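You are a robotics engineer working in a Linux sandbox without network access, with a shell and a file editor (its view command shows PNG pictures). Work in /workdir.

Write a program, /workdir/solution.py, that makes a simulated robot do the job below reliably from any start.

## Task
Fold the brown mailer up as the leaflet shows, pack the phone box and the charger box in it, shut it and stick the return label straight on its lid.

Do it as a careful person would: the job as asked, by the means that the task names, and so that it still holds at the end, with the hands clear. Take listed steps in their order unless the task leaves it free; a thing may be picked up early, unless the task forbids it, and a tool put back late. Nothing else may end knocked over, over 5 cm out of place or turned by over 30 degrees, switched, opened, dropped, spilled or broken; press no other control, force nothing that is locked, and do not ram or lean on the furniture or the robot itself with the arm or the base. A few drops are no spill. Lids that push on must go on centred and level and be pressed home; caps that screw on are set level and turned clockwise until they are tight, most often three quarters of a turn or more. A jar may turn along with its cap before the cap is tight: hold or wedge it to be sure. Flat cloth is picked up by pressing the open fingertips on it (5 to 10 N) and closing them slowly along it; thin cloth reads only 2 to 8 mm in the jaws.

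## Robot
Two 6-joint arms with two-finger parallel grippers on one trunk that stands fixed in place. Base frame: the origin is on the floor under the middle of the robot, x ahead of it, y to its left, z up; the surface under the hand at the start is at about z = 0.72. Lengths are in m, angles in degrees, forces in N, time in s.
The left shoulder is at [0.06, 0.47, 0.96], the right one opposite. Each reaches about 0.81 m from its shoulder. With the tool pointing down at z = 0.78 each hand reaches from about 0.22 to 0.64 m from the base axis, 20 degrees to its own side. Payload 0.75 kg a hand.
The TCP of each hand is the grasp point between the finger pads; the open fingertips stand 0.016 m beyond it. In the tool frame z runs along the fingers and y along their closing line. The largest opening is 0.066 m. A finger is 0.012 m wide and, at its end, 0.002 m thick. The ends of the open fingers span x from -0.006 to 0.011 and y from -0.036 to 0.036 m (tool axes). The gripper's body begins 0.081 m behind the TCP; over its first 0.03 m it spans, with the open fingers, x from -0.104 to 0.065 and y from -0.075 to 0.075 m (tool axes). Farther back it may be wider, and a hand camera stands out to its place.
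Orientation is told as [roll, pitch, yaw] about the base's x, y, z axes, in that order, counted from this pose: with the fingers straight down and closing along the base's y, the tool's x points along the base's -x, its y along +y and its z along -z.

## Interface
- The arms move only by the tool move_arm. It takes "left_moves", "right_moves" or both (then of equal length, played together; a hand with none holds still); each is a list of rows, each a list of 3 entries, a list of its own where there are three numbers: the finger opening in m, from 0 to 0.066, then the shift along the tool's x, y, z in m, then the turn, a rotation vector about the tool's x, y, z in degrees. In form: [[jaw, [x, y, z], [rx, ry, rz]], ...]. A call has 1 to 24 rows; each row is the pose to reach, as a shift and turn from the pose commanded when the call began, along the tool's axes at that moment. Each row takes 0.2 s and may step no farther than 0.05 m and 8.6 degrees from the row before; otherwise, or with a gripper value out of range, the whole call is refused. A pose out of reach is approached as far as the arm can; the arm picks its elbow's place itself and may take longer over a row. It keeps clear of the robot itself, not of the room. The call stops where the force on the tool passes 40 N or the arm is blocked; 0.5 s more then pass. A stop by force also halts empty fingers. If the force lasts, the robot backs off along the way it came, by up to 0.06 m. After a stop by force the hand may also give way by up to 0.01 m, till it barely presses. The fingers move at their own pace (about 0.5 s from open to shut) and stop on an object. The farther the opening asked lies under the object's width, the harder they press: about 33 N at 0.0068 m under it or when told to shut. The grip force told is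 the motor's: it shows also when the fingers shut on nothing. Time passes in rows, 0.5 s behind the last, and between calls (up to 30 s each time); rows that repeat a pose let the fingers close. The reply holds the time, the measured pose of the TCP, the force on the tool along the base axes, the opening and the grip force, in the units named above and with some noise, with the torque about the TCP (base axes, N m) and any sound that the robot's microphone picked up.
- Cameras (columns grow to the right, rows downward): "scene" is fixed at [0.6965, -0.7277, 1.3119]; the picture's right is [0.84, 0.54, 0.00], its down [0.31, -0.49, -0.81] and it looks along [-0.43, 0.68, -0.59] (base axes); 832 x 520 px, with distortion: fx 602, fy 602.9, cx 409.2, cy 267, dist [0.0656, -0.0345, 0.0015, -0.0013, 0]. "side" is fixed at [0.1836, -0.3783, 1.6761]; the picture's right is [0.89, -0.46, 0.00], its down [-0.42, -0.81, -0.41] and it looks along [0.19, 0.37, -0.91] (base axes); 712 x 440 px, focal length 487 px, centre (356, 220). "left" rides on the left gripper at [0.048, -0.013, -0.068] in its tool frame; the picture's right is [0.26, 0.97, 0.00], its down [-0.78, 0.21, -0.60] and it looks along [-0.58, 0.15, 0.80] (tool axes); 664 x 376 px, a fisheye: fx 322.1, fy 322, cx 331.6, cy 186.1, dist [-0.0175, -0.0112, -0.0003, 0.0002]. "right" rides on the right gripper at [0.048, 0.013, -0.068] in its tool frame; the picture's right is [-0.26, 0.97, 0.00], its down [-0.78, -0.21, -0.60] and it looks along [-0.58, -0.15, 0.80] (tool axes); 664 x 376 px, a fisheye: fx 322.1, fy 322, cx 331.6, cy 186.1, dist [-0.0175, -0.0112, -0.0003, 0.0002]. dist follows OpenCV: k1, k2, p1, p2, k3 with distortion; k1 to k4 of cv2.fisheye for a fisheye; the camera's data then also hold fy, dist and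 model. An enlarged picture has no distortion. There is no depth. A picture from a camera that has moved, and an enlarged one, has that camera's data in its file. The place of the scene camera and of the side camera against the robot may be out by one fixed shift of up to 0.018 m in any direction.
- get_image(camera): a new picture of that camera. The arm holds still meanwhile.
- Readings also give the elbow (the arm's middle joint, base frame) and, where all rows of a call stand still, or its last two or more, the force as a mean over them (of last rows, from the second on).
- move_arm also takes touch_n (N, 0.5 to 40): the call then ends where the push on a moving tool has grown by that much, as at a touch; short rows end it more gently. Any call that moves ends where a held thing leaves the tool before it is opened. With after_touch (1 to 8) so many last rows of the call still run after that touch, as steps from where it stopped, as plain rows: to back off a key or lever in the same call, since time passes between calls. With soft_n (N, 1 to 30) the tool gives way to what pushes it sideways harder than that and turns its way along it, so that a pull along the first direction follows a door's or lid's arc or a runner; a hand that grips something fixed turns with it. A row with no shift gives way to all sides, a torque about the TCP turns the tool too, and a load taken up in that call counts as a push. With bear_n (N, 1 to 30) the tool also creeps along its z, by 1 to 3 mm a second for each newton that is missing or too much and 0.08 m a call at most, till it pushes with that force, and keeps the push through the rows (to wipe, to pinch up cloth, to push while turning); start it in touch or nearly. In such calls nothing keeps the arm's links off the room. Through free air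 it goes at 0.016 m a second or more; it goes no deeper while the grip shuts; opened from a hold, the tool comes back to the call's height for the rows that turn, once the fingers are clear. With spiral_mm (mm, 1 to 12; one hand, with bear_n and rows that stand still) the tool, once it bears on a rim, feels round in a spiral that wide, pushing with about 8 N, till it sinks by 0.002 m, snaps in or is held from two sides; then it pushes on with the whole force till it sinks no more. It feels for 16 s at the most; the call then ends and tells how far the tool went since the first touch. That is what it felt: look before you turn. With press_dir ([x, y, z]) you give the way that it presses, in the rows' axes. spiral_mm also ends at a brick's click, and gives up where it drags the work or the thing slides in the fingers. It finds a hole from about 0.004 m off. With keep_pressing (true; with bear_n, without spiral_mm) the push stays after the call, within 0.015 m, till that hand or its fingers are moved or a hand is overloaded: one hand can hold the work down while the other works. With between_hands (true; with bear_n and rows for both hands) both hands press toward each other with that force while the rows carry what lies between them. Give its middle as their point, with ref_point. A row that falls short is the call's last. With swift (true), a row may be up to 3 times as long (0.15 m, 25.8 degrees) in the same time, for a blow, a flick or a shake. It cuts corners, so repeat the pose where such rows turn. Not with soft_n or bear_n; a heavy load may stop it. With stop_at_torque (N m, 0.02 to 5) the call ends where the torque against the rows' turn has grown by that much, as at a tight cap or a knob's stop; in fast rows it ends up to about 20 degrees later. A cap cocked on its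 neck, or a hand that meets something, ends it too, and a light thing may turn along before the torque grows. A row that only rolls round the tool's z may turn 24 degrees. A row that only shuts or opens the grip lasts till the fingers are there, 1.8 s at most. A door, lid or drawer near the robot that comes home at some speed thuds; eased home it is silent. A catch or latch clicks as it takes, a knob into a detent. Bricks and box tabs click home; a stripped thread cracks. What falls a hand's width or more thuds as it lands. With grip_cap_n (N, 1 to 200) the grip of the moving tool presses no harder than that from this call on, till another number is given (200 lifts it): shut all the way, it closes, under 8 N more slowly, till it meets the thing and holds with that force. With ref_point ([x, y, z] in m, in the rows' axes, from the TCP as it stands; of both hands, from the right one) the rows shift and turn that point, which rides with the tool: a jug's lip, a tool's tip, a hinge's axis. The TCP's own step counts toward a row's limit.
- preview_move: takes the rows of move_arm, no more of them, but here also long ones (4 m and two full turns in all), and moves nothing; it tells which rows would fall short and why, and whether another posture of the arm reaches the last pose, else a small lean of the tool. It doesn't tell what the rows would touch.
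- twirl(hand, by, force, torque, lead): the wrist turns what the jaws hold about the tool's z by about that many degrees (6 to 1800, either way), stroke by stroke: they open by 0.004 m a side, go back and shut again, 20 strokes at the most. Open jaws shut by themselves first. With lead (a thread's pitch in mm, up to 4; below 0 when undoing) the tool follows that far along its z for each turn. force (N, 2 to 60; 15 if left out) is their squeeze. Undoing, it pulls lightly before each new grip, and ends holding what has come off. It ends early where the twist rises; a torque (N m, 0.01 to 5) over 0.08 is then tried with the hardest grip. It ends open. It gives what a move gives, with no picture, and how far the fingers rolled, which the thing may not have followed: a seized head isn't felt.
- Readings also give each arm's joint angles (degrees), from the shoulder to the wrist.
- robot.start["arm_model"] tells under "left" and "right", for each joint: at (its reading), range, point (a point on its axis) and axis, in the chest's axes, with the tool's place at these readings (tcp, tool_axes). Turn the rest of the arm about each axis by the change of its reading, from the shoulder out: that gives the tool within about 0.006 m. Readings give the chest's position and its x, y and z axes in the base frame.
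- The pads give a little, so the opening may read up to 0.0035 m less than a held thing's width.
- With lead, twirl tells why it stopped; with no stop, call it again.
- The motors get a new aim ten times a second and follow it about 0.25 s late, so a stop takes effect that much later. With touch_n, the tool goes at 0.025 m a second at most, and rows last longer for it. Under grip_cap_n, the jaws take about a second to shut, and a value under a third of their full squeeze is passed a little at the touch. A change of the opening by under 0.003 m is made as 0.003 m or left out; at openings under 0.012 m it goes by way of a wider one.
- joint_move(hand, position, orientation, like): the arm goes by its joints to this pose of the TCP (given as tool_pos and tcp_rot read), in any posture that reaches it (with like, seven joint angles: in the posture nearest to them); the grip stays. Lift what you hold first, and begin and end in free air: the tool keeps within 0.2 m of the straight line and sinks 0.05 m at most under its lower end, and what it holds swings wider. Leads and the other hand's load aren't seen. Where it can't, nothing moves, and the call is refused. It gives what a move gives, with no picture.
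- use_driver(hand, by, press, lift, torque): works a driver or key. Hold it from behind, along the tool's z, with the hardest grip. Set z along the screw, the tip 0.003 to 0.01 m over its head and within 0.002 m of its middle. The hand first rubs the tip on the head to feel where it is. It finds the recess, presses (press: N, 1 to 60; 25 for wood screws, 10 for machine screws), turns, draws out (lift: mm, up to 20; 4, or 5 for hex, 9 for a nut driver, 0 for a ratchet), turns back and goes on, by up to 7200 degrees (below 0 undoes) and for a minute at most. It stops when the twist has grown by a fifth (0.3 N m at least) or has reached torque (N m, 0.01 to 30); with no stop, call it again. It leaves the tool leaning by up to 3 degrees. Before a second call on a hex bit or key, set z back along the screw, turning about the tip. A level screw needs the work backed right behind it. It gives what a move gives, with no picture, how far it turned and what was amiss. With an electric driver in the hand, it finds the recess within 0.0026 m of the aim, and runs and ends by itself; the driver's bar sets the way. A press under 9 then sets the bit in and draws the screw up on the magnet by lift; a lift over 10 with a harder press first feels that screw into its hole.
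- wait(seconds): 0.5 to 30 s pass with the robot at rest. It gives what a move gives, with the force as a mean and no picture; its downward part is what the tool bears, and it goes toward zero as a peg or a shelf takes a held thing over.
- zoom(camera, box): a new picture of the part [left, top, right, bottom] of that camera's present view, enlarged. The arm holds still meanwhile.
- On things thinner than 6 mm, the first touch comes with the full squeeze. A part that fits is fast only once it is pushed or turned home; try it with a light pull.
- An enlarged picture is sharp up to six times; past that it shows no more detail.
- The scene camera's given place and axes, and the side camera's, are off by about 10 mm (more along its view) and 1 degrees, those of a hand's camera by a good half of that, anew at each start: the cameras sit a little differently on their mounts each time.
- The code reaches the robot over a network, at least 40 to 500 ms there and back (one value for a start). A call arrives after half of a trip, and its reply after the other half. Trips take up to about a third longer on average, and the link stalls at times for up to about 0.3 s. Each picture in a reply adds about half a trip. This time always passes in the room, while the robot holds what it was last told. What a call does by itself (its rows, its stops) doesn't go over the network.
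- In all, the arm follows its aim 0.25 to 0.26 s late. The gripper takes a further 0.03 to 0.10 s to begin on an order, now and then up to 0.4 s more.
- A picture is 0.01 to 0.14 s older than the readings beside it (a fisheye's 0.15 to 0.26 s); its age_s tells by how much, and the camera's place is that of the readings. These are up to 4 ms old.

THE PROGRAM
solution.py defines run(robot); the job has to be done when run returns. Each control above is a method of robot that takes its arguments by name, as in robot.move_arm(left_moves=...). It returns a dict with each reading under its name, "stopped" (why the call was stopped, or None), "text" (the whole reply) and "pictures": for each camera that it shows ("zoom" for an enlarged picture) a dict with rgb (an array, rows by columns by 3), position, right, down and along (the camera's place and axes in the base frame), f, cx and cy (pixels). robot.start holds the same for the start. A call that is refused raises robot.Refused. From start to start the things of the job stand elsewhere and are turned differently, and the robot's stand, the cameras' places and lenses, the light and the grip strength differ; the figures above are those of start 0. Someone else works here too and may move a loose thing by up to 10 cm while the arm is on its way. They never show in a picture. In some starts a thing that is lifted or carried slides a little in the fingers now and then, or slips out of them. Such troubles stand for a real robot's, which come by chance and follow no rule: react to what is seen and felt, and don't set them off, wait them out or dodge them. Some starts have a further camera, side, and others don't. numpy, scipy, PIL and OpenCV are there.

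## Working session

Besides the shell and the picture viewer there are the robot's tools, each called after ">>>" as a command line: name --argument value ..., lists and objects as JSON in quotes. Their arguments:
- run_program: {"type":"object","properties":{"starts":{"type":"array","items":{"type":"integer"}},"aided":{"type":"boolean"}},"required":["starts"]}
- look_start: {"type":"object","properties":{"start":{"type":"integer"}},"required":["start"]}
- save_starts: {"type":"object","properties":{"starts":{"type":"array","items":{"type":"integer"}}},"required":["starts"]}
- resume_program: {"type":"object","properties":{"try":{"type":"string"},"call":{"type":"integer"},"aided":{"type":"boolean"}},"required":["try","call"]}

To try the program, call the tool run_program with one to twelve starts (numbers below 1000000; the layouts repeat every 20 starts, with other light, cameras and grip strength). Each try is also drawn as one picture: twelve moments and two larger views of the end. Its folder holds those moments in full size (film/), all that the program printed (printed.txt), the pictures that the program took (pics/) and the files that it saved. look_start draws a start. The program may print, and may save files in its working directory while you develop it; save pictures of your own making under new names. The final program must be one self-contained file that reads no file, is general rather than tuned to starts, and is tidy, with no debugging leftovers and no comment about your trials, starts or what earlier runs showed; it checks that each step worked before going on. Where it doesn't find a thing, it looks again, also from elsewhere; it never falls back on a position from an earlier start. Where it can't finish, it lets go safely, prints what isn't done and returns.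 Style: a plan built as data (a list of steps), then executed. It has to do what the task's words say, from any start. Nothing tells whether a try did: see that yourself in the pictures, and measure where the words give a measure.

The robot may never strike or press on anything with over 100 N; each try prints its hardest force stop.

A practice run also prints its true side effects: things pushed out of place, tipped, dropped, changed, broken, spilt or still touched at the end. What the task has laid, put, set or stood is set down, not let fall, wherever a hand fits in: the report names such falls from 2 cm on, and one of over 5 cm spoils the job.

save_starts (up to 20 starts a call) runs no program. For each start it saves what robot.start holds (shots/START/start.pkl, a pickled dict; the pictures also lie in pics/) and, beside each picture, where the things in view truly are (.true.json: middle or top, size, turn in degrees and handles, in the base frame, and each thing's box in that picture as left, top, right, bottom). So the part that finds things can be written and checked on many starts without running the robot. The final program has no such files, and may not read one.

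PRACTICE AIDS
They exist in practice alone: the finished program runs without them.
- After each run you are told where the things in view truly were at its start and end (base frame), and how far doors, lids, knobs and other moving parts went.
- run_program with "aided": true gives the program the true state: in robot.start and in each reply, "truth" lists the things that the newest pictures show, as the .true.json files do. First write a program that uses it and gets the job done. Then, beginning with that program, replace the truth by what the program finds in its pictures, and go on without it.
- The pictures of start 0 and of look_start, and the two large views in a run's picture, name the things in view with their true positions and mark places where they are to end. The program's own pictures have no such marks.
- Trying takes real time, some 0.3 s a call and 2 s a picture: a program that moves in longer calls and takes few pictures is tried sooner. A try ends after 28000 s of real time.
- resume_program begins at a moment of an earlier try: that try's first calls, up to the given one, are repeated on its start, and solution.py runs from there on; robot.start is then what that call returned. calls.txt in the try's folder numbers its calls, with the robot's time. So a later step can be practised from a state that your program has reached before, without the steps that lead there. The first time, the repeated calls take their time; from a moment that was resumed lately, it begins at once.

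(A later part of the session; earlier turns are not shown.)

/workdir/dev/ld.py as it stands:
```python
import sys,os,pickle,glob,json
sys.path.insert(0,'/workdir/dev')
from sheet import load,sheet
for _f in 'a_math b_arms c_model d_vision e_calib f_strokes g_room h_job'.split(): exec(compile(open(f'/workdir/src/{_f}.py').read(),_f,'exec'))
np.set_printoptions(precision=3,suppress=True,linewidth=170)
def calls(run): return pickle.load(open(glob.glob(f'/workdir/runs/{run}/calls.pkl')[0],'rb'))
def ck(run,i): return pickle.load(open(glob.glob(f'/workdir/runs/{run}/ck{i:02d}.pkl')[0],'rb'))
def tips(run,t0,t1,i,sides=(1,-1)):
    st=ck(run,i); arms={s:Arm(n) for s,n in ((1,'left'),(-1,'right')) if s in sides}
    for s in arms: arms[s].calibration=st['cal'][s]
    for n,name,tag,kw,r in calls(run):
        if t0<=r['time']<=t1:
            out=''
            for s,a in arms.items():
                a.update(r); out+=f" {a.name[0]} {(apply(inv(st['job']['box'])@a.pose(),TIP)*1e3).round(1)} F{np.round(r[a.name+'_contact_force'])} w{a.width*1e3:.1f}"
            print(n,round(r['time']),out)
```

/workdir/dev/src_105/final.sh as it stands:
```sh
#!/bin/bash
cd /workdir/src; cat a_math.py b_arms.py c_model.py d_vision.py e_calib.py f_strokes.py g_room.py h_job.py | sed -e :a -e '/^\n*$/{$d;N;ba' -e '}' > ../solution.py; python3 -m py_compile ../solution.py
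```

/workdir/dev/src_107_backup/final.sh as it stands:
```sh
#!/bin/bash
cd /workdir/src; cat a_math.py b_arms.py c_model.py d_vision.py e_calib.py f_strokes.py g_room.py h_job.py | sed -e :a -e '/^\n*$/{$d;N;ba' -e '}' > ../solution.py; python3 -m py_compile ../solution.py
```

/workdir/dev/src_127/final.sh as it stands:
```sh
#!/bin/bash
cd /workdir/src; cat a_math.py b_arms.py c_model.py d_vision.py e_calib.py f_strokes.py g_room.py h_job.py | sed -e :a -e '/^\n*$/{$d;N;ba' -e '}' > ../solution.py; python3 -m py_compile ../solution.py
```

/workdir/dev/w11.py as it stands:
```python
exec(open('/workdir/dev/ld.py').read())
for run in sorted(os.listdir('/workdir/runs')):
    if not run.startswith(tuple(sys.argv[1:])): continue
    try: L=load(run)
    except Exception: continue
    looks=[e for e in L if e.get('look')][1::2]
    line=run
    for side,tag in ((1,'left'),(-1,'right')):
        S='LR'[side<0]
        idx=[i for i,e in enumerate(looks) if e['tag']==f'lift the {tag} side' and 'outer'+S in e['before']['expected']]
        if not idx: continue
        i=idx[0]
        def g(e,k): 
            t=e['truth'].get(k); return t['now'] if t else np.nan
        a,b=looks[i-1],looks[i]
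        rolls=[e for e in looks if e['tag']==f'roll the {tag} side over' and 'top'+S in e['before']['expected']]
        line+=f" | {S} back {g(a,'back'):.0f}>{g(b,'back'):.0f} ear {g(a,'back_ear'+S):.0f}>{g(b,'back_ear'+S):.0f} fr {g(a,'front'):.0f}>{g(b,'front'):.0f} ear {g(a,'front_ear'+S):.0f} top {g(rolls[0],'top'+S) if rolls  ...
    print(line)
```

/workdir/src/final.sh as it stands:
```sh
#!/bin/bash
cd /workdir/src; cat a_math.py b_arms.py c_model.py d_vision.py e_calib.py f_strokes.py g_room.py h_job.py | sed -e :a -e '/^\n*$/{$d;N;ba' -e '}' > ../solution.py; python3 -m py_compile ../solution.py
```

```bash
cd /workdir; python3 dev/w11.py 127; python3 dev/w10.py 127; cat dev/ends.py; python3 dev/ends.py 127; grep -H "While\|skew\|refused\|! .*\(force\|limit\|short\|blocked\)" runs/127_*/trace.txt | cut -c5-190; grep -A12 "^12 " runs/127_start307/trace.txt
```

```text
127_start300 | L back 83>83 ear 103>103 fr 86>85 ear 87 top 79 n2 | R back 88>88 ear 92>92 fr 88>88 ear 87 top 82 n2
127_start301 | L back 85>85 ear 101>101 fr 86>86 ear 86 top 81 n2 | R back 88>88 ear 87>87 fr 90>90 ear 86 top 81 n2
127_start302 | L back 86>85 ear 103>103 fr 85>85 ear 90 top 80 n2 | R back 88>88 ear 91>91 fr 90>90 ear 85 top 80 n2
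127_start303 | L back 84>83 ear 97>97 fr 87>87 ear 86 top 80 n2 | R back 88>88 ear 95>95 fr 90>88 ear 79 top 81 n2
127_start306 | L back 85>84 ear 103>103 fr 87>87 ear 87 top 80 n2 | R back 88>88 ear 102>102 fr 89>89 ear 88 top 80 n2
127_start307 | L back 83>83 ear 100>100 fr 86>85 ear 91 top 80 n2 | R back 88>88 ear 91>91 fr 90>90 ear 87 top 80 n2
127_start308 | L back 84>84 ear 102>102 fr 87>87 ear 88 top 80 n2 | R back 88>88 ear 90>90 fr 90>90 ear 90 top 80 n2
127_start310 | L back 84>83 ear 103>103 fr 86>86 ear 86 top 80 n2 | R back 88>88 ear 95>95 fr 89>89 ear 90 top 82 n2
127_start313 | L back 85>85 ear 93>93 fr 87>87 ear 87 top 81 n2 | R back 88>88 ear 91>91 fr 90>90 ear 86 top 81 n2
127_start317 | L back 84>84 ear 98>98 fr 86>85 ear 90 top 81 n2 | R back 88>88 ear 96>96 fr 89>89 ear 89 top 81 n2
127_start318 | L back 84>83 ear 103>103 fr 87>86 ear 90 top 80 n2 | R back 88>88 ear 95>95 fr 90>90 ear 89 top 81 n2
127_start319 | L back 84>84 ear 102>102 fr 88>88 ear 87 top 81 n2 | R back 88>88 ear 89>89 fr 90>88 ear 74 top 81 n2
300 | L v94.5 z54.1 F(2,7) w34 seat z63.3 F17 d[16*] | R v96.0 z49.9 F(3,6) w34 seat z61.2 F26 d[16]
301 | L v95.2 z52.0 F(3,6) w34 seat z61.4 F31 d[14*] | R v98.6 z49.1 F(2,6) w34 seat z59.2 F28 d[14*]
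302 | L v94.5 z51.9 F(0,7) w33 seat z61.2 F24 d[18*] | R v98.7 z49.7 F(2,6) w34 seat z59.4 F31 d[19*]
303 | L v94.4 z51.1 F(0,6) w34 seat z61.5 F23 d[19*] | R v98.5 z49.9 F(3,6) w33 seat z59.8 F29 d[19*]
306 | L v93.1 z52.5 F(1,6) w34 seat z62.9 F20 d[19*] | R v98.6 z51.4 F(3,7) w33 seat z60.4 F31 d[19*]
307 | L v97.6 z52.9 F(1,6) w34 seat z60.6 F28 d[17*] | R v97.8 z50.9 F(2,7) w34 seat z61.4 F25 d[15*]
308 | L v91.5 z52.2 F(1,5) w34 seat z63.8 F14 d[15*] | R v96.8 z49.3 F(2,5) w34 seat z61.4 F27 d[17*]
310 | L v95.1 z53.7 F(2,8) w34 seat z62.4 F20 d[17*] | R v97.3 z49.4 F(1,5) w33 seat z60.6 F28 d[17*]
313 | L v95.6 z50.8 F(1,6) w34 seat z63.2 F22 d[12*] | R v97.4 z50.8 F(2,4) w33 seat z62.0 F27 d[13*]
317 | L v94.5 z52.0 F(1,8) w34 seat z61.0 F25 d[17*] | R v97.6 z49.9 F(3,6) w33 seat z60.6 F30 d[16]
318 | L v93.7 z52.4 F(0,7) w34 seat z62.0 F19 d[16*] | R v97.2 z49.0 F(3,4) w33 seat z61.4 F23 d[16*]
319 | L v94.4 z52.3 F(1,6) w34 seat z61.7 F22 d[19*] | R v97.7 z49.3 F(2,4) w33 seat z60.0 F29 d[19*]
import sys,glob
from PIL import Image,ImageDraw
runs=sorted(glob.glob(f'/workdir/runs/{sys.argv[1]}_start*'))
W,H=480,272; S=Image.new('RGB',(W*4,H*((2*len(runs)+3)//4)))
for i,r in enumerate(runs):
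    for j,side in enumerate(('left','right')):
        p=sorted(glob.glob(f'{r}/pics/*_{side}.png'),key=lambda s:int(s.split('/')[-1].split('_')[0]))[-1]
        im=Image.open(p).convert('RGB').resize((W,H),Image.LANCZOS); ImageDraw.Draw(im).text((4,4),r.split('_')[-1]+' '+side,fill=(255,255,0))
        k=2*i+j; S.paste(im,(k%4*W,k//4*H))
S.save('/workdir/pics/ends.png')
/127_start300/trace.txt:   refused joint_move it found no way there; nothing moved
/127_start300/trace.txt:    skew None
/127_start300/trace.txt:    skew 0.5597174827759943
/127_start300/trace.txt:    skew 1.1326752779068272
/127_start301/trace.txt:   refused joint_move it found no way there; nothing moved
/127_start301/trace.txt:    skew None
/127_start301/trace.txt:    skew 1.502956931558714
/127_start301/trace.txt:    skew 1.1000000000000227
/127_start302/trace.txt:   refused joint_move it found no way there; nothing moved
/127_start302/trace.txt:   refused joint_move it found no way there; nothing moved
/127_start302/trace.txt:   refused joint_move it found no way there; nothing moved
/127_start302/trace.txt:    skew None
/127_start302/trace.txt:    skew 1.0839431511263626
/127_start302/trace.txt:    skew 1.1109853559954956
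/127_start303/trace.txt:    skew None
/127_start303/trace.txt:    skew 2.2918311805232747
/127_start303/trace.txt:    skew 1.9650697657338867
/127_start306/trace.txt:    skew None
/127_start306/trace.txt:    skew 1.8161972439135354
/127_start306/trace.txt:    skew 1.8029569315587253
/127_start307/trace.txt:   refused joint_move it found no way there; nothing moved
/127_start307/trace.txt:While trying to pack the phone box: something is in the left hand's way
/127_start307/trace.txt:    skew None
/127_start307/trace.txt:    skew 2.2650697657338696
/127_start307/trace.txt:    skew 2.578590868168476
/127_start308/trace.txt:   refused joint_move it found no way there; nothing moved
/127_start308/trace.txt:    skew None
/127_start308/trace.txt:   refused joint_move it found no way there; nothing moved
/127_start308/trace.txt:   refused joint_move it found no way there; nothing moved
/127_start308/trace.txt:    skew 2.208168819476697
/127_start308/trace.txt:    skew 1.8052118879179773
/127_start310/trace.txt:   refused joint_move it found no way there; nothing moved
/127_start310/trace.txt:    skew None
/127_start310/trace.txt:    skew 1.9377467707849405
/127_start310/trace.txt:    skew 2.7704220486917563
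/127_start313/trace.txt:    skew None
/127_start313/trace.txt:    skew 3.253944014698476
/127_start313/trace.txt:    skew 2.797464253560946
/127_start317/trace.txt:    skew None
/127_start317/trace.txt:   refused joint_move it found no way there; nothing moved
/127_start317/trace.txt:   refused joint_move it found no way there; nothing moved
/127_start317/trace.txt:    skew -1.7999999999999545
/127_start317/trace.txt:    skew -2.0597174827760085
/127_start318/trace.txt:    skew None
/127_start318/trace.txt:    skew 2.824506458430122
/127_start318/trace.txt:    skew 2.824506458430136
/127_start319/trace.txt:   refused joint_move it found no way there; nothing moved
/127_start319/trace.txt:   refused joint_move it found no way there; nothing moved
/127_start319/trace.txt:    skew None
/127_start319/trace.txt:    skew 2.7377467707849235
/127_start319/trace.txt:    skew -2.275633936609779
12 pack the phone box @667
  1150s #67 topR=90 innerR=90 | moved [1 0] 0 
  plan 30 opt0 [0.41 0.  ] 0 tow=0 gap 75 margin 10 lee 9 things 4
  1181s #69  | moved [-3 -2] 0 
  plan 3 opt0 [ 0.408 -0.001] 0 tow=None gap 74 margin 8 lee 9 things 4
    grasp 0 [ 0.  0. -1.] 58
    settle 1196s [1.4] [4.3]
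While trying to pack the phone box: something is in the left hand's way
    at [('pack', 2084), ('perform', 473), ('do_arrive', 527)] call 707 t 1198 #72
  1209s #74  | moved [0 1] 0 
  1213s #76  | moved [0 0] 0 
  plan 3 opt0 [ 0.408 -0.001] 0 tow=None gap 75 margin 8 lee 9 things 4
    grasp 0 [ 0.  0. -1.] 58
```

View /workdir/pics/ends.png

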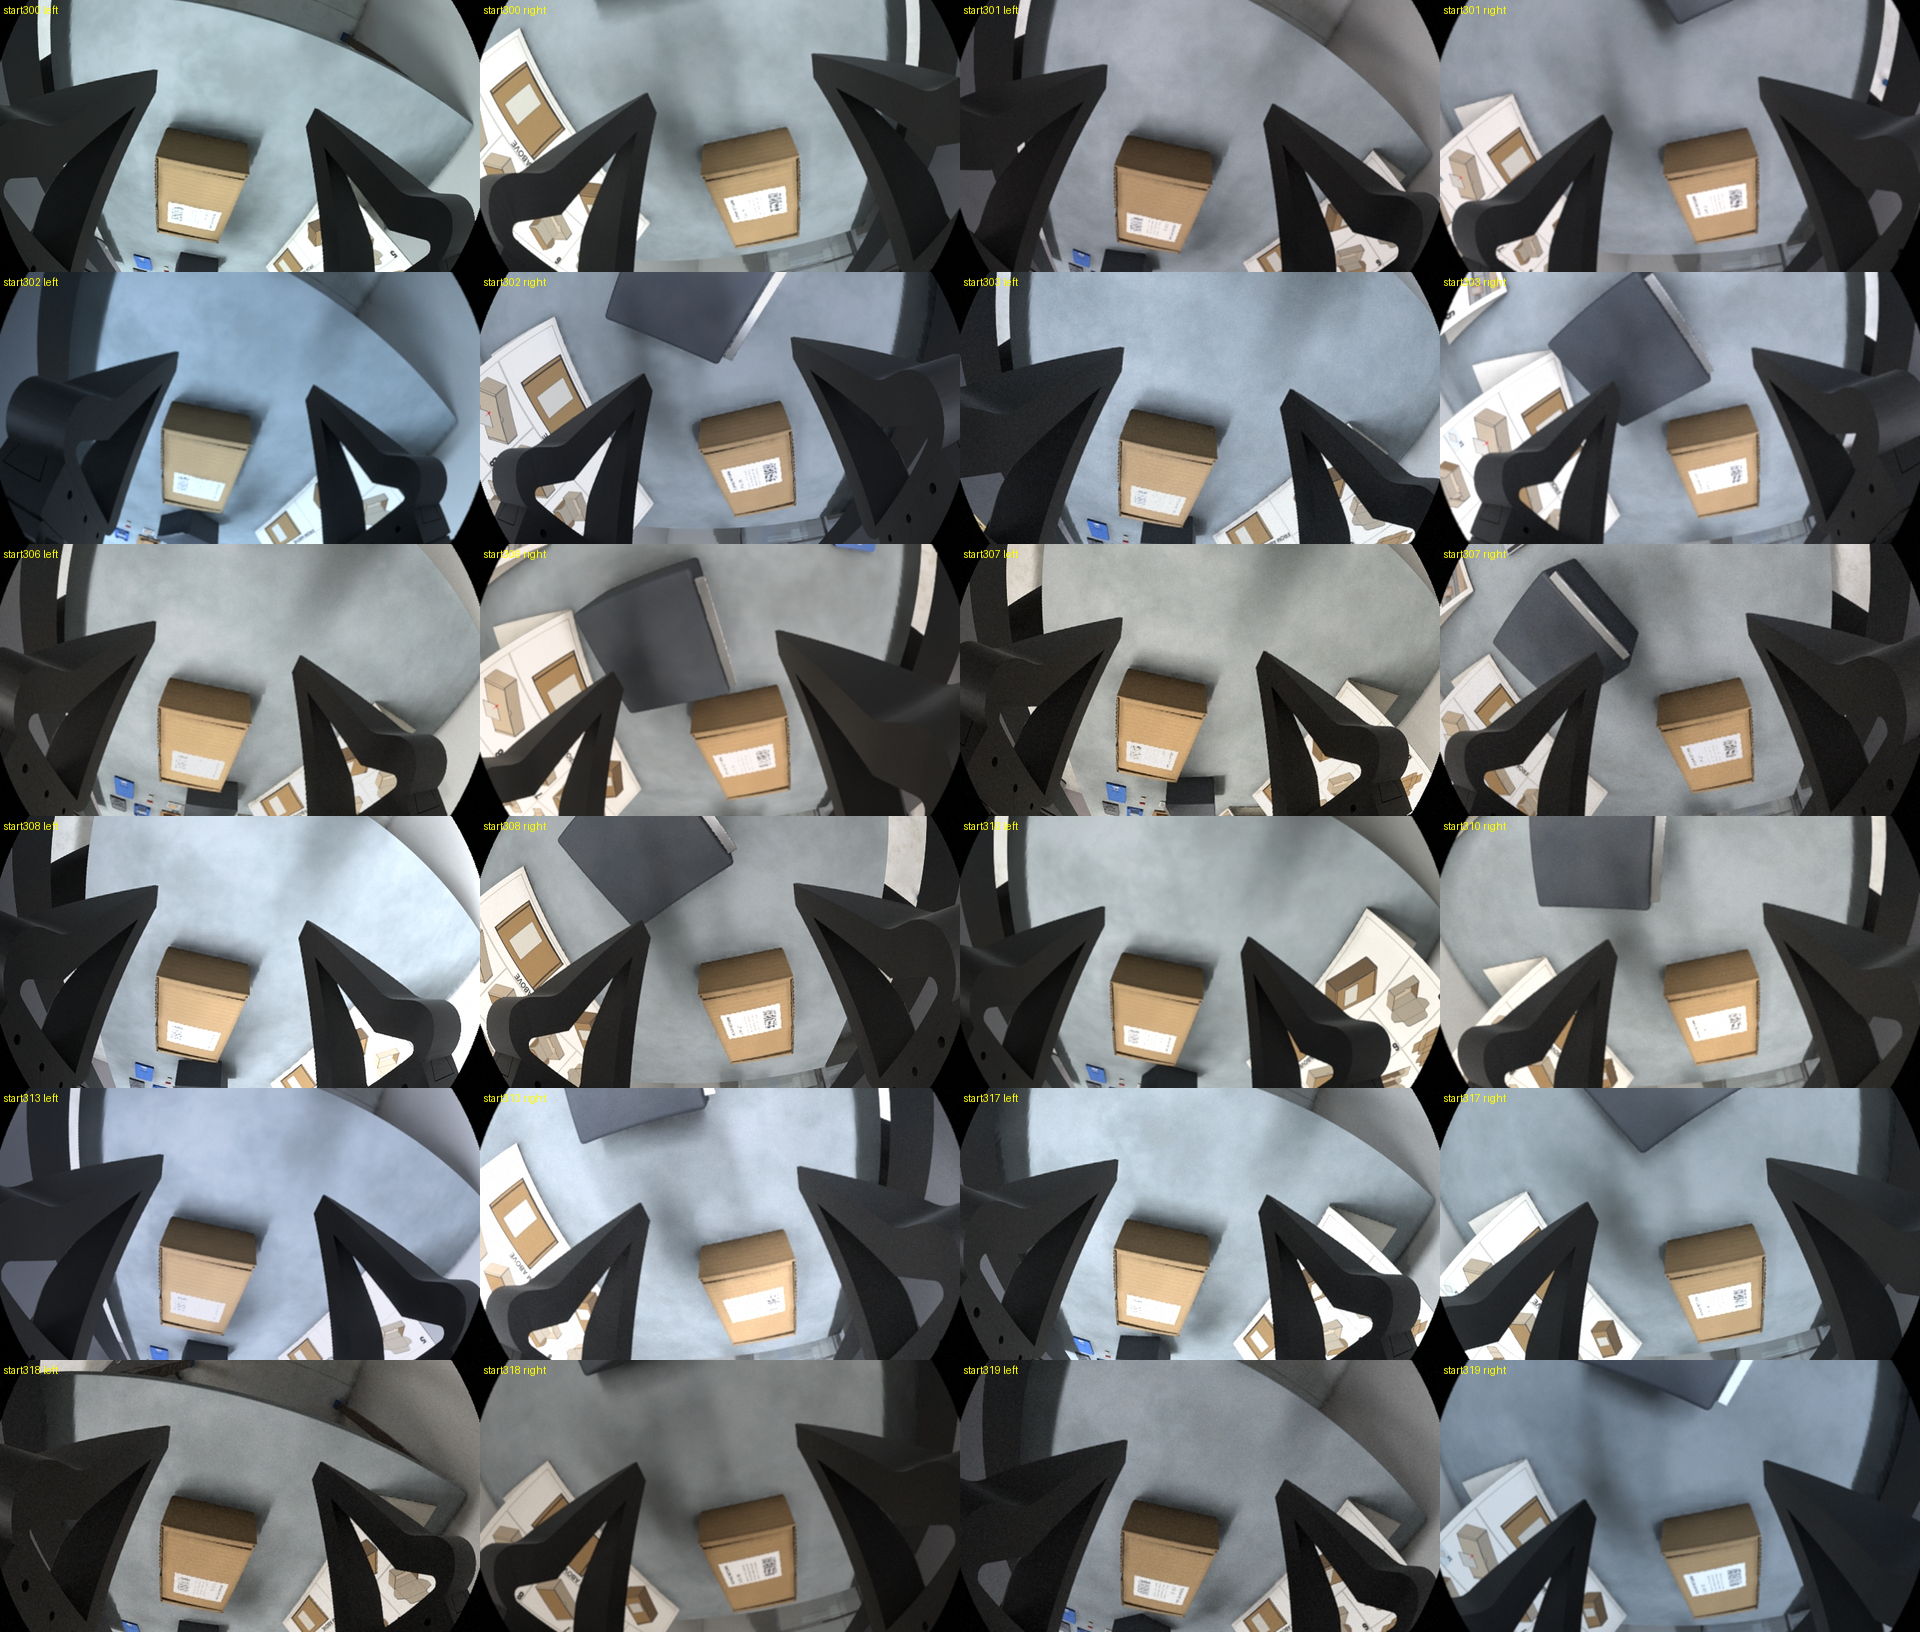

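```bash
cd /workdir; src/final.sh; cp solution.py dev/solution_128.py; md5sum solution.py; wc -l solution.py; awk 'length>120' solution.py | wc -l; grep -n "open(\|pickle\|truth\|TRACE\|RESUME\|import " solution.py; python3 -m pyflakes solution.py 2>&1 | head; diff dev/solution_107.py solution.py
```

```text
4568df8e5741bb1eaeafa686303d94bb  solution.py
2240 solution.py
0
8:import re
9:from collections import namedtuple
10:from itertools import product
12:import cv2
13:import numpy as np
14:from scipy.optimize import least_squares
15:from scipy.spatial import cKDTree
python3.13: No module named pyflakes
196,197c196,197
< def leeway(q):
<     """Degrees left before a joint's limit, the stretched elbow or the straight wrist."""
---
> def leeway(q, before=None):
>     """Degrees left before a joint's limit, the stretched elbow or, on the way there, the straight wrist."""
199c199,201
<     return min(gaps.min(), deg(q[2]) - 22, deg(abs(q[4])) - 5)
---
>     a, b = (p[4] * np.array([np.cos(p[3]), np.sin(p[3])]) for p in (q if before is None else before, q))
>     bend = a + (b - a) * np.clip(a @ (a - b) / (norm(a - b) ** 2 + 1e-12), 0, 1)
>     return min(gaps.min(), deg(q[2]) - 22, deg(norm(bend)) - 5)
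1190c1192,1193
<             + move('go', *outward, step=12) + leave(outward[-1].but(back=70)))
---
>             + move('dwell', seconds=8) * (wall == 'back') + move('go', *outward, step=12)
>             + leave(outward[-1].but(back=70)))
1196a1200
>     free = ear_way(wall, *EAR_KEYS[wall][1][-1])
1198c1202
<             + move('go', narrow, hold=10) + move('go', wide, hold=2) + leave(wide.but(back=70)))
---
>             + move('go', narrow, hold=10) + move('go', free, step=3) + leave(free.but(back=70)))
1214c1218
<                       (81, 72, 33, 42, -3, 5), (81, 63, 30, 33, -2, 8), (82, 57, 27, 27, -1, 10)),
---
>                       (81, 72, 33, 42, -3, 5), (81, 63, 30, 33, -2, 8)),
1594,1595c1598,1599
<                 q = ik(hand, to_read @ T, q)
<                 least = min(least, leeway(q), stand_gap(to_read @ T))
---
>                 before, q = q, ik(hand, to_read @ T, q)
>                 least = min(least, leeway(q, before), stand_gap(to_read @ T))
1820c1824
<             if choice.tow is None:
---
>             if span(choice.place, xy_yaw(self.box)) < 4:
1955c1959
<     def fold_ears(self, side):
---
>     def fold_ears(self, side, least=76):
1962c1966
<         walls = [wall for wall, ear in ears.items() if self.angles[ear] < 76]
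---
>         walls = [wall for wall, ear in ears.items() if self.angles[ear] < least]
1969c1973,1977
<         """Raise a side from the table. A leaning wall is set upright first, as its ear would be in the way."""
---
>         """Raise a side from the table.
> 
>         The ear of a leaning wall is in the way of the roll, and an ear that stands out makes its wall
>         lean as the side comes up. Both are put right first, unless the other side holds the walls already.
>         """
1973a1982,1983
>         if not self.locked:
>             self.fold_ears(side, 83)
```

>>> run_program --starts '[324,325,329,331,332,334,335,336,327,338]'

```text
start 324: the program ran to its end; ended at 1489 s after 916 calls; force stops 0; side effects: none; picture: runs/128_start324/film.png
truly, at the start (base frame, m): brown mailer middle [0.294, 0.004, 0.721], turned -84.0 degrees; phone box middle [0.471, 0.245, 0.729], turned 47.0 degrees; brown mailer inside top [0.298, 0.004, 0.723], turned -84.0 degrees; charger box middle [0.588, 0.176, 0.729], turned 5.0 degrees; return label middle [0.452, -0.274, 0.795], turned -110.0 degrees; brown mailer right back ear middle [0.39, -0.107, 0.721], turned to 0.0 degrees (shut 90.0, open 0.0); brown mailer right wall top middle [0.31, -0.157, 0.721], turned to 0.0 degrees (shut 90.0, open 0.0); brown mailer right inner wall middle [0.314, -0.189, 0.721], turned to 0.0 degrees (shut 90.0, open 0.0); brown mailer right outer wall middle [0.307, -0.124, 0.721], turned to -0.0 degrees (shut 90.0, open 0.0); brown mailer right lid wing middle [0.476, -0.088, 0.721], turned to 0.0 degrees (shut 90.0, open 0.0); label feeder middle [0.493, -0.289, 0.757], turned -110.0 degrees; brown mailer right front ear middle [0.222, -0.124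, 0.721], turned to -0.0 degrees (shut 90.0, open 0.0); brown mailer back wall middle [0.38, 0.012, 0.721], turned to -0.0 degrees (shut 90.0, open 0.0); brown mailer lid middle [0.464, 0.02, 0.721], turned to -0.0 degrees (shut 90.0, open 0.0); brown mailer left back ear middle [0.367, 0.131, 0.721], turned to 0.0 degrees (shut 90.0, open 0.0); brown mailer left inner wall middle [0.275, 0.196, 0.721], turned to 0.0 degrees (shut 90.0, open 0.0)
truly, at the end (base frame, m): brown mailer middle [0.396, 0.002, 0.721], turned -75.0 degrees; phone box middle [0.407, 0.005, 0.732], turned -76.0 degrees; brown mailer inside top [0.4, 0.003, 0.723], turned -75.0 degrees; charger box middle [0.395, 0.004, 0.75], turned -75.0 degrees; return label middle [0.405, -0.021, 0.78], turned -76.0 degrees; label feeder middle [0.493, -0.289, 0.757], turned -110.0 degrees; brown mailer right wall top middle [0.42, -0.09, 0.78], turned to 94.8 degrees (shut 90.0, open 0.0); brown mailer left wall top middle [0.372, 0.094, 0.78], turned to 91.1 degrees (shut 90.0, open 0.0); brown mailer right outer wall middle [0.421, -0.093, 0.751], turned to 89.6 degrees (shut 90.0, open 0.0); brown mailer right front ear middle [0.389, -0.098, 0.75], turned to 89.5 degrees (shut 90.0, open 0.0); brown mailer left outer wall middle [0.371, 0.098, 0.751], turned to 89.5 degrees (shut 90.0, open 0.0); brown mailer right lid wing middle [0.419, -0.082, 0.756], turned to 88.3 degrees (shut 90.0, open 0.0); brown mailer right inner wall middle [0.419, -0.086, 0.751], turned to 85.1 degrees (shut 90.0, open 0.0); brown mailer left back ear middle [0.402, 0.102, 0.749], turned to 89.5 degrees (shut 90.0, open 0.0); brown mailer left lid wing middle [0.374, 0.087, 0.757], turned to 88.9 degrees (shut 90.0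, open 0.0); brown mailer left inner wall middle [0.373, 0.091, 0.751], turned to 88.2 degrees (shut 90.0, open 0.0)
truly, parts that move: brown mailer right back ear turns from 90 (shut) to 0 (open) degrees: 0 at the start, -20.6 to 160.1 on the way, 89.5 at the end; brown mailer right wall top turns from 90 (shut) to 0 (open) degrees: 0 at the start, -0.1 to 97.4 on the way, 94.8 at the end; brown mailer right inner wall turns from 90 (shut) to 0 (open) degrees: 0 at the start, 0 to 104.7 on the way, 85.1 at the end; brown mailer right outer wall turns from 90 (shut) to 0 (open) degrees: -0 at the start, -3.7 to 90.4 on the way, 89.6 at the end; brown mailer right lid wing turns from 90 (shut) to 0 (open) degrees: 0 at the start, -0.6 to 95.1 on the way, 88.3 at the end; brown mailer right front ear turns from 90 (shut) to 0 (open) degrees: -0 at the start, -29.1 to 165.7 on the way, 89.5 at the end; brown mailer back wall turns from 90 (shut) to 0 (open) degrees: -0 at the start, -0.3 to 91.3 on the way, 90.9 at the end; brown mailer lid turns from 90 (shut) to 0 (open) degrees: -0 at the start, -1.7 to 91.5 on the way, 91.5 at the end
While trying to pack the charger box: the charger box has moved
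The mailer is folded, packed, shut and labelled.

start 325: the program ran to its end; ended at 1681 s after 840 calls; force stops 0; side effects: none; picture: runs/128_start325/film.png
truly, at the start (base frame, m): brown mailer middle [0.275, 0.039, 0.721], turned -120.0 degrees; phone box middle [0.508, 0.264, 0.729], turned 86.0 degrees; brown mailer inside top [0.278, 0.037, 0.723], turned -120.0 degrees; charger box middle [0.41, 0.29, 0.729], turned -76.0 degrees; return label middle [0.424, -0.302, 0.795], turned -102.0 degrees; brown mailer left inner wall middle [0.371, 0.206, 0.721], turned to 0.0 degrees (shut 90.0, open 0.0); brown mailer back wall middle [0.35, -0.004, 0.721], turned to -0.0 degrees (shut 90.0, open 0.0); brown mailer right back ear middle [0.289, -0.107, 0.721], turned to 0.0 degrees (shut 90.0, open 0.0); brown mailer lid middle [0.423, -0.046, 0.721], turned to -0.0 degrees (shut 90.0, open 0.0); brown mailer right lid wing middle [0.37, -0.141, 0.721], turned to 0.0 degrees (shut 90.0, open 0.0); brown mailer left wall top middle [0.355, 0.178, 0.721], turned to 0.0 degrees (shut 90.0, open 0.0); brown mailer left outer wall middle [0.338, 0.15, 0.721], turned to -0.0 degrees (shut 90.0, open 0.0); brown mailer right outer wall middle [0.211, -0.073, 0.721], turned to -0.0 degrees (shut 90.0, open 0.0); brown mailer tuck flap middle [0.493, -0.086, 0.721], turned to -0.0 degrees (shut 90.0, open 0.0); brown mailer left front ear middle [0.261, 0.185, 0.721], turned to -0.0 degrees (shut 90.0, open 0.0); brown mailer right wall top middle [0.195, -0.101, 0.721], turned to 0.0 degrees (shut 90.0, open 0.0)
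truly, at the end (base frame, m): brown mailer middle [0.403, 0.003, 0.721], turned -81.0 degrees; phone box middle [0.414, 0.007, 0.732], turned 99.0 degrees; brown mailer inside top [0.407, 0.003, 0.723], turned -81.0 degrees; charger box middle [0.404, 0.007, 0.75], turned -81.0 degrees; return label middle [0.41, -0.02, 0.78], turned -82.0 degrees; label feeder middle [0.466, -0.312, 0.757], turned -102.0 degrees; brown mailer left wall top middle [0.389, 0.097, 0.78], turned to 90.7 degrees (shut 90.0, open 0.0); brown mailer right wall top middle [0.418, -0.091, 0.78], turned to 93.4 degrees (shut 90.0, open 0.0); brown mailer left outer wall middle [0.388, 0.1, 0.751], turned to 89.5 degrees (shut 90.0, open 0.0); brown mailer left lid wing middle [0.391, 0.089, 0.757], turned to 88.9 degrees (shut 90.0, open 0.0); brown mailer left inner wall middle [0.389, 0.093, 0.751], turned to 88.6 degrees (shut 90.0, open 0.0); brown mailer right outer wall middle [0.418, -0.095, 0.751], turned to 89.5 degrees (shut 90.0, open 0.0); brown mailer left back ear middle [0.419, 0.102, 0.749], turned to 89.5 degrees (shut 90.0, open 0.0); brown mailer left front ear middle [0.357, 0.092, 0.75], turned to 89.5 degrees (shut 90.0, open 0.0); brown mailer right lid wing middle [0.417, -0.083, 0.756], turned to 88.9 degrees (shut 90.0, open 0.0); brown mailer right inner wall middle [0.417, -0.087, 0.751], turned to 85.9 degrees (shut 90.0, open 0.0)
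truly, parts that move: brown mailer left inner wall turns from 90 (shut) to 0 (open) degrees: 0 at the start, 0 to 109.7 on the way, 88.6 at the end; brown mailer back wall turns from 90 (shut) to 0 (open) degrees: -0 at the start, -0.2 to 144.7 on the way, 91.1 at the end; brown mailer right back ear turns from 90 (shut) to 0 (open) degrees: 0 at the start, -19.6 to 157.5 on the way, 89.5 at the end; brown mailer lid turns from 90 (shut) to 0 (open) degrees: -0 at the start, -6.5 to 91.3 on the way, 91.3 at the end; brown mailer right lid wing turns from 90 (shut) to 0 (open) degrees: 0 at the start, -0.1 to 96.2 on the way, 88.9 at the end; brown mailer left wall top turns from 90 (shut) to 0 (open) degrees: 0 at the start, -0.1 to 96.8 on the way, 90.7 at the end; brown mailer left outer wall turns from 90 (shut) to 0 (open) degrees: -0 at the start, -0.2 to 90.5 on the way, 89.5 at the end; brown mailer right outer wall turns from 90 (shut) to 0 (open) degrees: -0 at the start, -3.6 to 90.4 on the way, 89.5 at the end
The mailer is folded, packed, shut and labelled.

start 329: the program ran to its end; ended at 1604 s after 972 calls; force stops 1, the hardest at 40 N; side effects: none; picture: runs/128_start329/film.png
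truly, at the start (base frame, m): brown mailer middle [0.342, -0.013, 0.721], turned -113.0 degrees; phone box middle [0.529, 0.198, 0.729], turned 114.0 degrees; brown mailer inside top [0.345, -0.015, 0.723], turned -113.0 degrees; charger box middle [0.266, 0.251, 0.729], turned -116.0 degrees; return label middle [0.485, -0.296, 0.795], turned -103.0 degrees; brown mailer left front ear middle [0.309, 0.13, 0.721], turned to -0.0 degrees (shut 90.0, open 0.0); brown mailer left outer wall middle [0.391, 0.105, 0.721], turned to -0.0 degrees (shut 90.0, open 0.0); brown mailer left wall top middle [0.403, 0.136, 0.721], turned to 0.0 degrees (shut 90.0, open 0.0); brown mailer left inner wall middle [0.416, 0.165, 0.721], turned to 0.0 degrees (shut 90.0, open 0.0); brown mailer right back ear middle [0.374, -0.156, 0.721], turned to 0.0 degrees (shut 90.0, open 0.0); brown mailer right lid wing middle [0.458, -0.179, 0.721], turned to 0.0 degrees (shut 90.0, open 0.0); brown mailer front wall middle [0.262, 0.02, 0.721], turned to 0.0 degrees (shut 90.0, open 0.0); brown mailer right outer wall middle [0.292, -0.131, 0.721], turned to -0.0 degrees (shut 90.0, open 0.0); brown mailer right wall top middle [0.28, -0.162, 0.721], turned to 0.0 degrees (shut 90.0, open 0.0); brown mailer right inner wall middle [0.267, -0.191, 0.721], turned to 0.0 degrees (shut 90.0, open 0.0); brown mailer left back ear middle [0.466, 0.065, 0.721], turned to 0.0 degrees (shut 90.0, open 0.0)
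truly, at the end (base frame, m): brown mailer middle [0.406, -0.003, 0.721], turned -77.0 degrees; phone box middle [0.415, 0.002, 0.732], turned 104.0 degrees; brown mailer inside top [0.41, -0.003, 0.723], turned -77.0 degrees; charger box middle [0.406, 0.002, 0.75], turned -76.0 degrees; return label middle [0.485, -0.296, 0.795], turned -103.0 degrees; label feeder middle [0.526, -0.306, 0.757], turned -103.0 degrees; brown mailer left lid wing middle [0.385, 0.082, 0.798], turned to 87.9 degrees (shut 90.0, open 0.0); brown mailer right wall top middle [0.428, -0.098, 0.781], turned to 81.6 degrees (shut 90.0, open 0.0); brown mailer right lid wing middle [0.424, -0.086, 0.798], turned to 95.3 degrees (shut 90.0, open 0.0); brown mailer left wall top middle [0.384, 0.089, 0.78], turned to 92.3 degrees (shut 90.0, open 0.0); brown mailer right outer wall middle [0.428, -0.1, 0.751], turned to 88.2 degrees (shut 90.0, open 0.0); brown mailer left outer wall middle [0.384, 0.092, 0.751], turned to 89.5 degrees (shut 90.0, open 0.0); brown mailer right front ear middle [0.396, -0.103, 0.75], turned to 89.4 degrees (shut 90.0, open 0.0); brown mailer right back ear middle [0.458, -0.089, 0.75], turned to 89.4 degrees (shut 90.0, open 0.0); brown mailer left inner wall middle [0.385, 0.086, 0.751], turned to 87.0 degrees (shut 90.0, open 0.0); brown mailer left back ear middle [0.415, 0.096, 0.75], turned to 89.5 degrees (shut 90.0, open 0.0)
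truly, parts that move: brown mailer left front ear turns from 90 (shut) to 0 (open) degrees: -0 at the start, -19.4 to 166.1 on the way, 89.5 at the end; brown mailer left outer wall turns from 90 (shut) to 0 (open) degrees: -0 at the start, -3.7 to 90.5 on the way, 89.5 at the end; brown mailer left wall top turns from 90 (shut) to 0 (open) degrees: 0 at the start, -0.5 to 93.5 on the way, 92.3 at the end; brown mailer left inner wall turns from 90 (shut) to 0 (open) degrees: 0 at the start, 0 to 110.1 on the way, 87 at the end; brown mailer right back ear turns from 90 (shut) to 0 (open) degrees: 0 at the start, -25.6 to 154.5 on the way, 89.4 at the end; brown mailer right lid wing turns from 90 (shut) to 0 (open) degrees: 0 at the start, 0 to 98.2 on the way, 95.3 at the end; brown mailer front wall turns from 90 (shut) to 0 (open) degrees: 0 at the start, 0 to 145.9 on the way, 88.7 at the end; brown mailer right outer wall turns from 90 (shut) to 0 (open) degrees: -0 at the start, -0.2 to 90.4 on the way, 88.2 at the end
While trying to roll the right side over: stopped in row 4 (right hand): the force on the tool passed its limit at 40 N (the readings are from after the stop); the commanded pose is now the measured one
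While trying to tuck the flap in: the rows must be a list of 1 to 24 entries
Not done: tuck the flap in; shut the lid; stick the label on.

start 331: the program ran to its end; ended at 1364 s after 798 calls; force stops 0; side effects: none; picture: runs/128_start331/film.png
truly, at the start (base frame, m): brown mailer middle [0.331, 0.017, 0.721], turned -72.0 degrees; phone box middle [0.518, 0.291, 0.729], turned -125.0 degrees; brown mailer inside top [0.335, 0.018, 0.723], turned -72.0 degrees; charger box middle [0.394, 0.333, 0.729], turned 93.0 degrees; return label middle [0.491, -0.229, 0.795], turned -101.0 degrees; brown mailer front wall middle [0.25, -0.01, 0.721], turned to 0.0 degrees (shut 90.0, open 0.0); brown mailer right front ear middle [0.289, -0.124, 0.721], turned to -0.0 degrees (shut 90.0, open 0.0); brown mailer right outer wall middle [0.372, -0.105, 0.721], turned to -0.0 degrees (shut 90.0, open 0.0); brown mailer right wall top middle [0.382, -0.136, 0.721], turned to 0.0 degrees (shut 90.0, open 0.0); brown mailer left lid wing middle [0.46, 0.174, 0.721], turned to 0.0 degrees (shut 90.0, open 0.0); brown mailer left back ear middle [0.374, 0.157, 0.721], turned to 0.0 degrees (shut 90.0, open 0.0); brown mailer right inner wall middle [0.392, -0.167, 0.721], turned to 0.0 degrees (shut 90.0, open 0.0); brown mailer right back ear middle [0.45, -0.071, 0.721], turned to 0.0 degrees (shut 90.0, open 0.0); brown mailer back wall middle [0.413, 0.044, 0.721], turned to -0.0 degrees (shut 90.0, open 0.0); brown mailer left front ear middle [0.213, 0.104, 0.721], turned to -0.0 degrees (shut 90.0, open 0.0); brown mailer left inner wall middle [0.271, 0.2, 0.721], turned to 0.0 degrees (shut 90.0, open 0.0)
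truly, at the end (base frame, m): brown mailer middle [0.407, 0.012, 0.721], turned -87.0 degrees; phone box middle [0.418, 0.016, 0.732], turned 93.0 degrees; brown mailer inside top [0.411, 0.012, 0.723], turned -87.0 degrees; charger box middle [0.407, 0.017, 0.75], turned 93.0 degrees; return label middle [0.41, -0.011, 0.78], turned -86.0 degrees; label feeder middle [0.533, -0.237, 0.757], turned -101.0 degrees; brown mailer right wall top middle [0.413, -0.083, 0.78], turned to 94.0 degrees (shut 90.0, open 0.0); brown mailer left wall top middle [0.401, 0.107, 0.781], turned to 87.3 degrees (shut 90.0, open 0.0); brown mailer right outer wall middle [0.413, -0.087, 0.751], turned to 89.6 degrees (shut 90.0, open 0.0); brown mailer left outer wall middle [0.401, 0.11, 0.751], turned to 89.5 degrees (shut 90.0, open 0.0); brown mailer right lid wing middle [0.413, -0.076, 0.756], turned to 88.9 degrees (shut 90.0, open 0.0); brown mailer left lid wing middle [0.402, 0.099, 0.757], turned to 88.9 degrees (shut 90.0, open 0.0); brown mailer left inner wall middle [0.402, 0.103, 0.752], turned to 92.1 degrees (shut 90.0, open 0.0); brown mailer right inner wall middle [0.413, -0.08, 0.751], turned to 85.3 degrees (shut 90.0, open 0.0); brown mailer right front ear middle [0.381, -0.085, 0.75], turned to 89.5 degrees (shut 90.0, open 0.0); brown mailer left back ear middle [0.432, 0.108, 0.749], turned to 89.5 degrees (shut 90.0, open 0.0)
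truly, parts that move: brown mailer front wall turns from 90 (shut) to 0 (open) degrees: 0 at the start, 0 to 145.7 on the way, 89.2 at the end; brown mailer right front ear turns from 90 (shut) to 0 (open) degrees: -0 at the start, -26.3 to 166 on the way, 89.5 at the end; brown mailer right outer wall turns from 90 (shut) to 0 (open) degrees: -0 at the start, -3.5 to 90.4 on the way, 89.6 at the end; brown mailer right wall top turns from 90 (shut) to 0 (open) degrees: 0 at the start, -0.8 to 98 on the way, 94 at the end; brown mailer left lid wing turns from 90 (shut) to 0 (open) degrees: 0 at the start, 0 to 97 on the way, 88.9 at the end; brown mailer left back ear turns from 90 (shut) to 0 (open) degrees: 0 at the start, -28 to 168 on the way, 89.5 at the end; brown mailer right inner wall turns from 90 (shut) to 0 (open) degrees: 0 at the start, 0 to 109.3 on the way, 85.3 at the end; brown mailer right back ear turns from 90 (shut) to 0 (open) degrees: 0 at the start, -19.9 to 157.8 on the way, 89.5 at the end
The mailer is folded, packed, shut and labelled.

start 332: the program ran to its end; ended at 1758 s after 849 calls; force stops 0; side effects: none; picture: runs/128_start332/film.png
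truly, at the start (base frame, m): brown mailer middle [0.328, -0.021, 0.721], turned -113.0 degrees; phone box middle [0.571, 0.211, 0.729], turned 33.0 degrees; brown mailer inside top [0.331, -0.022, 0.723], turned -113.0 degrees; charger box middle [0.436, 0.253, 0.729], turned -24.0 degrees; return label middle [0.437, -0.337, 0.795], turned -107.0 degrees; brown mailer right back ear middle [0.358, -0.164, 0.721], turned to 0.0 degrees (shut 90.0, open 0.0); brown mailer right lid wing middle [0.442, -0.188, 0.721], turned to 0.0 degrees (shut 90.0, open 0.0); brown mailer right outer wall middle [0.277, -0.138, 0.721], turned to -0.0 degrees (shut 90.0, open 0.0); brown mailer right wall top middle [0.264, -0.169, 0.721], turned to 0.0 degrees (shut 90.0, open 0.0); brown mailer right inner wall middle [0.251, -0.198, 0.721], turned to 0.0 degrees (shut 90.0, open 0.0); brown mailer back wall middle [0.407, -0.055, 0.721], turned to -0.0 degrees (shut 90.0, open 0.0); brown mailer lid middle [0.484, -0.088, 0.721], turned to -0.0 degrees (shut 90.0, open 0.0); label feeder middle [0.478, -0.349, 0.757], turned -107.0 degrees; brown mailer tuck flap middle [0.558, -0.12, 0.721], turned to -0.0 degrees (shut 90.0, open 0.0); brown mailer right front ear middle [0.203, -0.097, 0.721], turned to -0.0 degrees (shut 90.0, open 0.0); brown mailer left front ear middle [0.298, 0.123, 0.721], turned to -0.0 degrees (shut 90.0, open 0.0)
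truly, at the end (base frame, m): brown mailer middle [0.406, 0.0, 0.721], turned -89.0 degrees; phone box middle [0.418, 0.0, 0.732], turned -89.0 degrees; brown mailer inside top [0.41, 0.001, 0.723], turned -89.0 degrees; charger box middle [0.406, 0.004, 0.75], turned -89.0 degrees; return label middle [0.406, -0.021, 0.78], turned -88.0 degrees; label feeder middle [0.478, -0.349, 0.757], turned -107.0 degrees; brown mailer right wall top middle [0.409, -0.095, 0.78], turned to 91.7 degrees (shut 90.0, open 0.0); brown mailer left wall top middle [0.404, 0.096, 0.781], turned to 89.8 degrees (shut 90.0, open 0.0); brown mailer right outer wall middle [0.409, -0.098, 0.751], turned to 89.5 degrees (shut 90.0, open 0.0); brown mailer left outer wall middle [0.404, 0.099, 0.751], turned to 89.5 degrees (shut 90.0, open 0.0); brown mailer right lid wing middle [0.409, -0.087, 0.756], turned to 88.9 degrees (shut 90.0, open 0.0); brown mailer right front ear middle [0.377, -0.095, 0.75], turned to 89.5 degrees (shut 90.0, open 0.0); brown mailer right inner wall middle [0.408, -0.091, 0.751], turned to 87.7 degrees (shut 90.0, open 0.0); brown mailer right back ear middle [0.44, -0.094, 0.749], turned to 89.5 degrees (shut 90.0, open 0.0); brown mailer left lid wing middle [0.404, 0.088, 0.757], turned to 88.9 degrees (shut 90.0, open 0.0); brown mailer left inner wall middle [0.404, 0.092, 0.752], turned to 89.5 degrees (shut 90.0, open 0.0)
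truly, parts that move: brown mailer right back ear turns from 90 (shut) to 0 (open) degrees: 0 at the start, -19 to 150.4 on the way, 89.5 at the end; brown mailer right lid wing turns from 90 (shut) to 0 (open) degrees: 0 at the start, -0.2 to 95.3 on the way, 88.9 at the end; brown mailer right outer wall turns from 90 (shut) to 0 (open) degrees: -0 at the start, -3.3 to 90.5 on the way, 89.5 at the end; brown mailer right wall top turns from 90 (shut) to 0 (open) degrees: 0 at the start, -0.6 to 97.9 on the way, 91.7 at the end; brown mailer right inner wall turns from 90 (shut) to 0 (open) degrees: 0 at the start, 0 to 107.5 on the way, 87.7 at the end; brown mailer back wall turns from 90 (shut) to 0 (open) degrees: -0 at the start, -0 to 91.3 on the way, 91.2 at the end; brown mailer lid turns from 90 (shut) to 0 (open) degrees: -0 at the start, -6.1 to 91.2 on the way, 91.2 at the end; brown mailer tuck flap turns from 90 (shut) to 0 (open) degrees: -0 at the start, -0.6 to 118 on the way, 88.4 at the end
The mailer is folded, packed, shut and labelled.

start 334: the program ran to its end; ended at 1612 s after 1004 calls; force stops 1, the hardest at 40 N; side effects: none; picture: runs/128_start334/film.png
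truly, at the start (base frame, m): brown mailer middle [0.276, 0.034, 0.721], turned -64.0 degrees; phone box middle [0.5, 0.26, 0.729], turned 172.0 degrees; brown mailer inside top [0.279, 0.036, 0.723], turned -64.0 degrees; charger box middle [0.534, 0.361, 0.729], turned -98.0 degrees; return label middle [0.308, -0.256, 0.795], turned -99.0 degrees; brown mailer right outer wall middle [0.332, -0.081, 0.721], turned to -0.0 degrees (shut 90.0, open 0.0); brown mailer right wall top middle [0.347, -0.11, 0.721], turned to 0.0 degrees (shut 90.0, open 0.0); brown mailer left lid wing middle [0.381, 0.207, 0.721], turned to 0.0 degrees (shut 90.0, open 0.0); brown mailer right inner wall middle [0.361, -0.139, 0.721], turned to 0.0 degrees (shut 90.0, open 0.0); brown mailer right back ear middle [0.405, -0.036, 0.721], turned to 0.0 degrees (shut 90.0, open 0.0); brown mailer right front ear middle [0.253, -0.111, 0.721], turned to -0.0 degrees (shut 90.0, open 0.0); label feeder middle [0.351, -0.263, 0.757], turned -99.0 degrees; brown mailer back wall middle [0.353, 0.072, 0.721], turned to -0.0 degrees (shut 90.0, open 0.0); brown mailer front wall middle [0.199, -0.004, 0.721], turned to 0.0 degrees (shut 90.0, open 0.0); brown mailer right lid wing middle [0.477, 0.013, 0.721], turned to 0.0 degrees (shut 90.0, open 0.0); brown mailer left back ear middle [0.298, 0.179, 0.721], turned to 0.0 degrees (shut 90.0, open 0.0)
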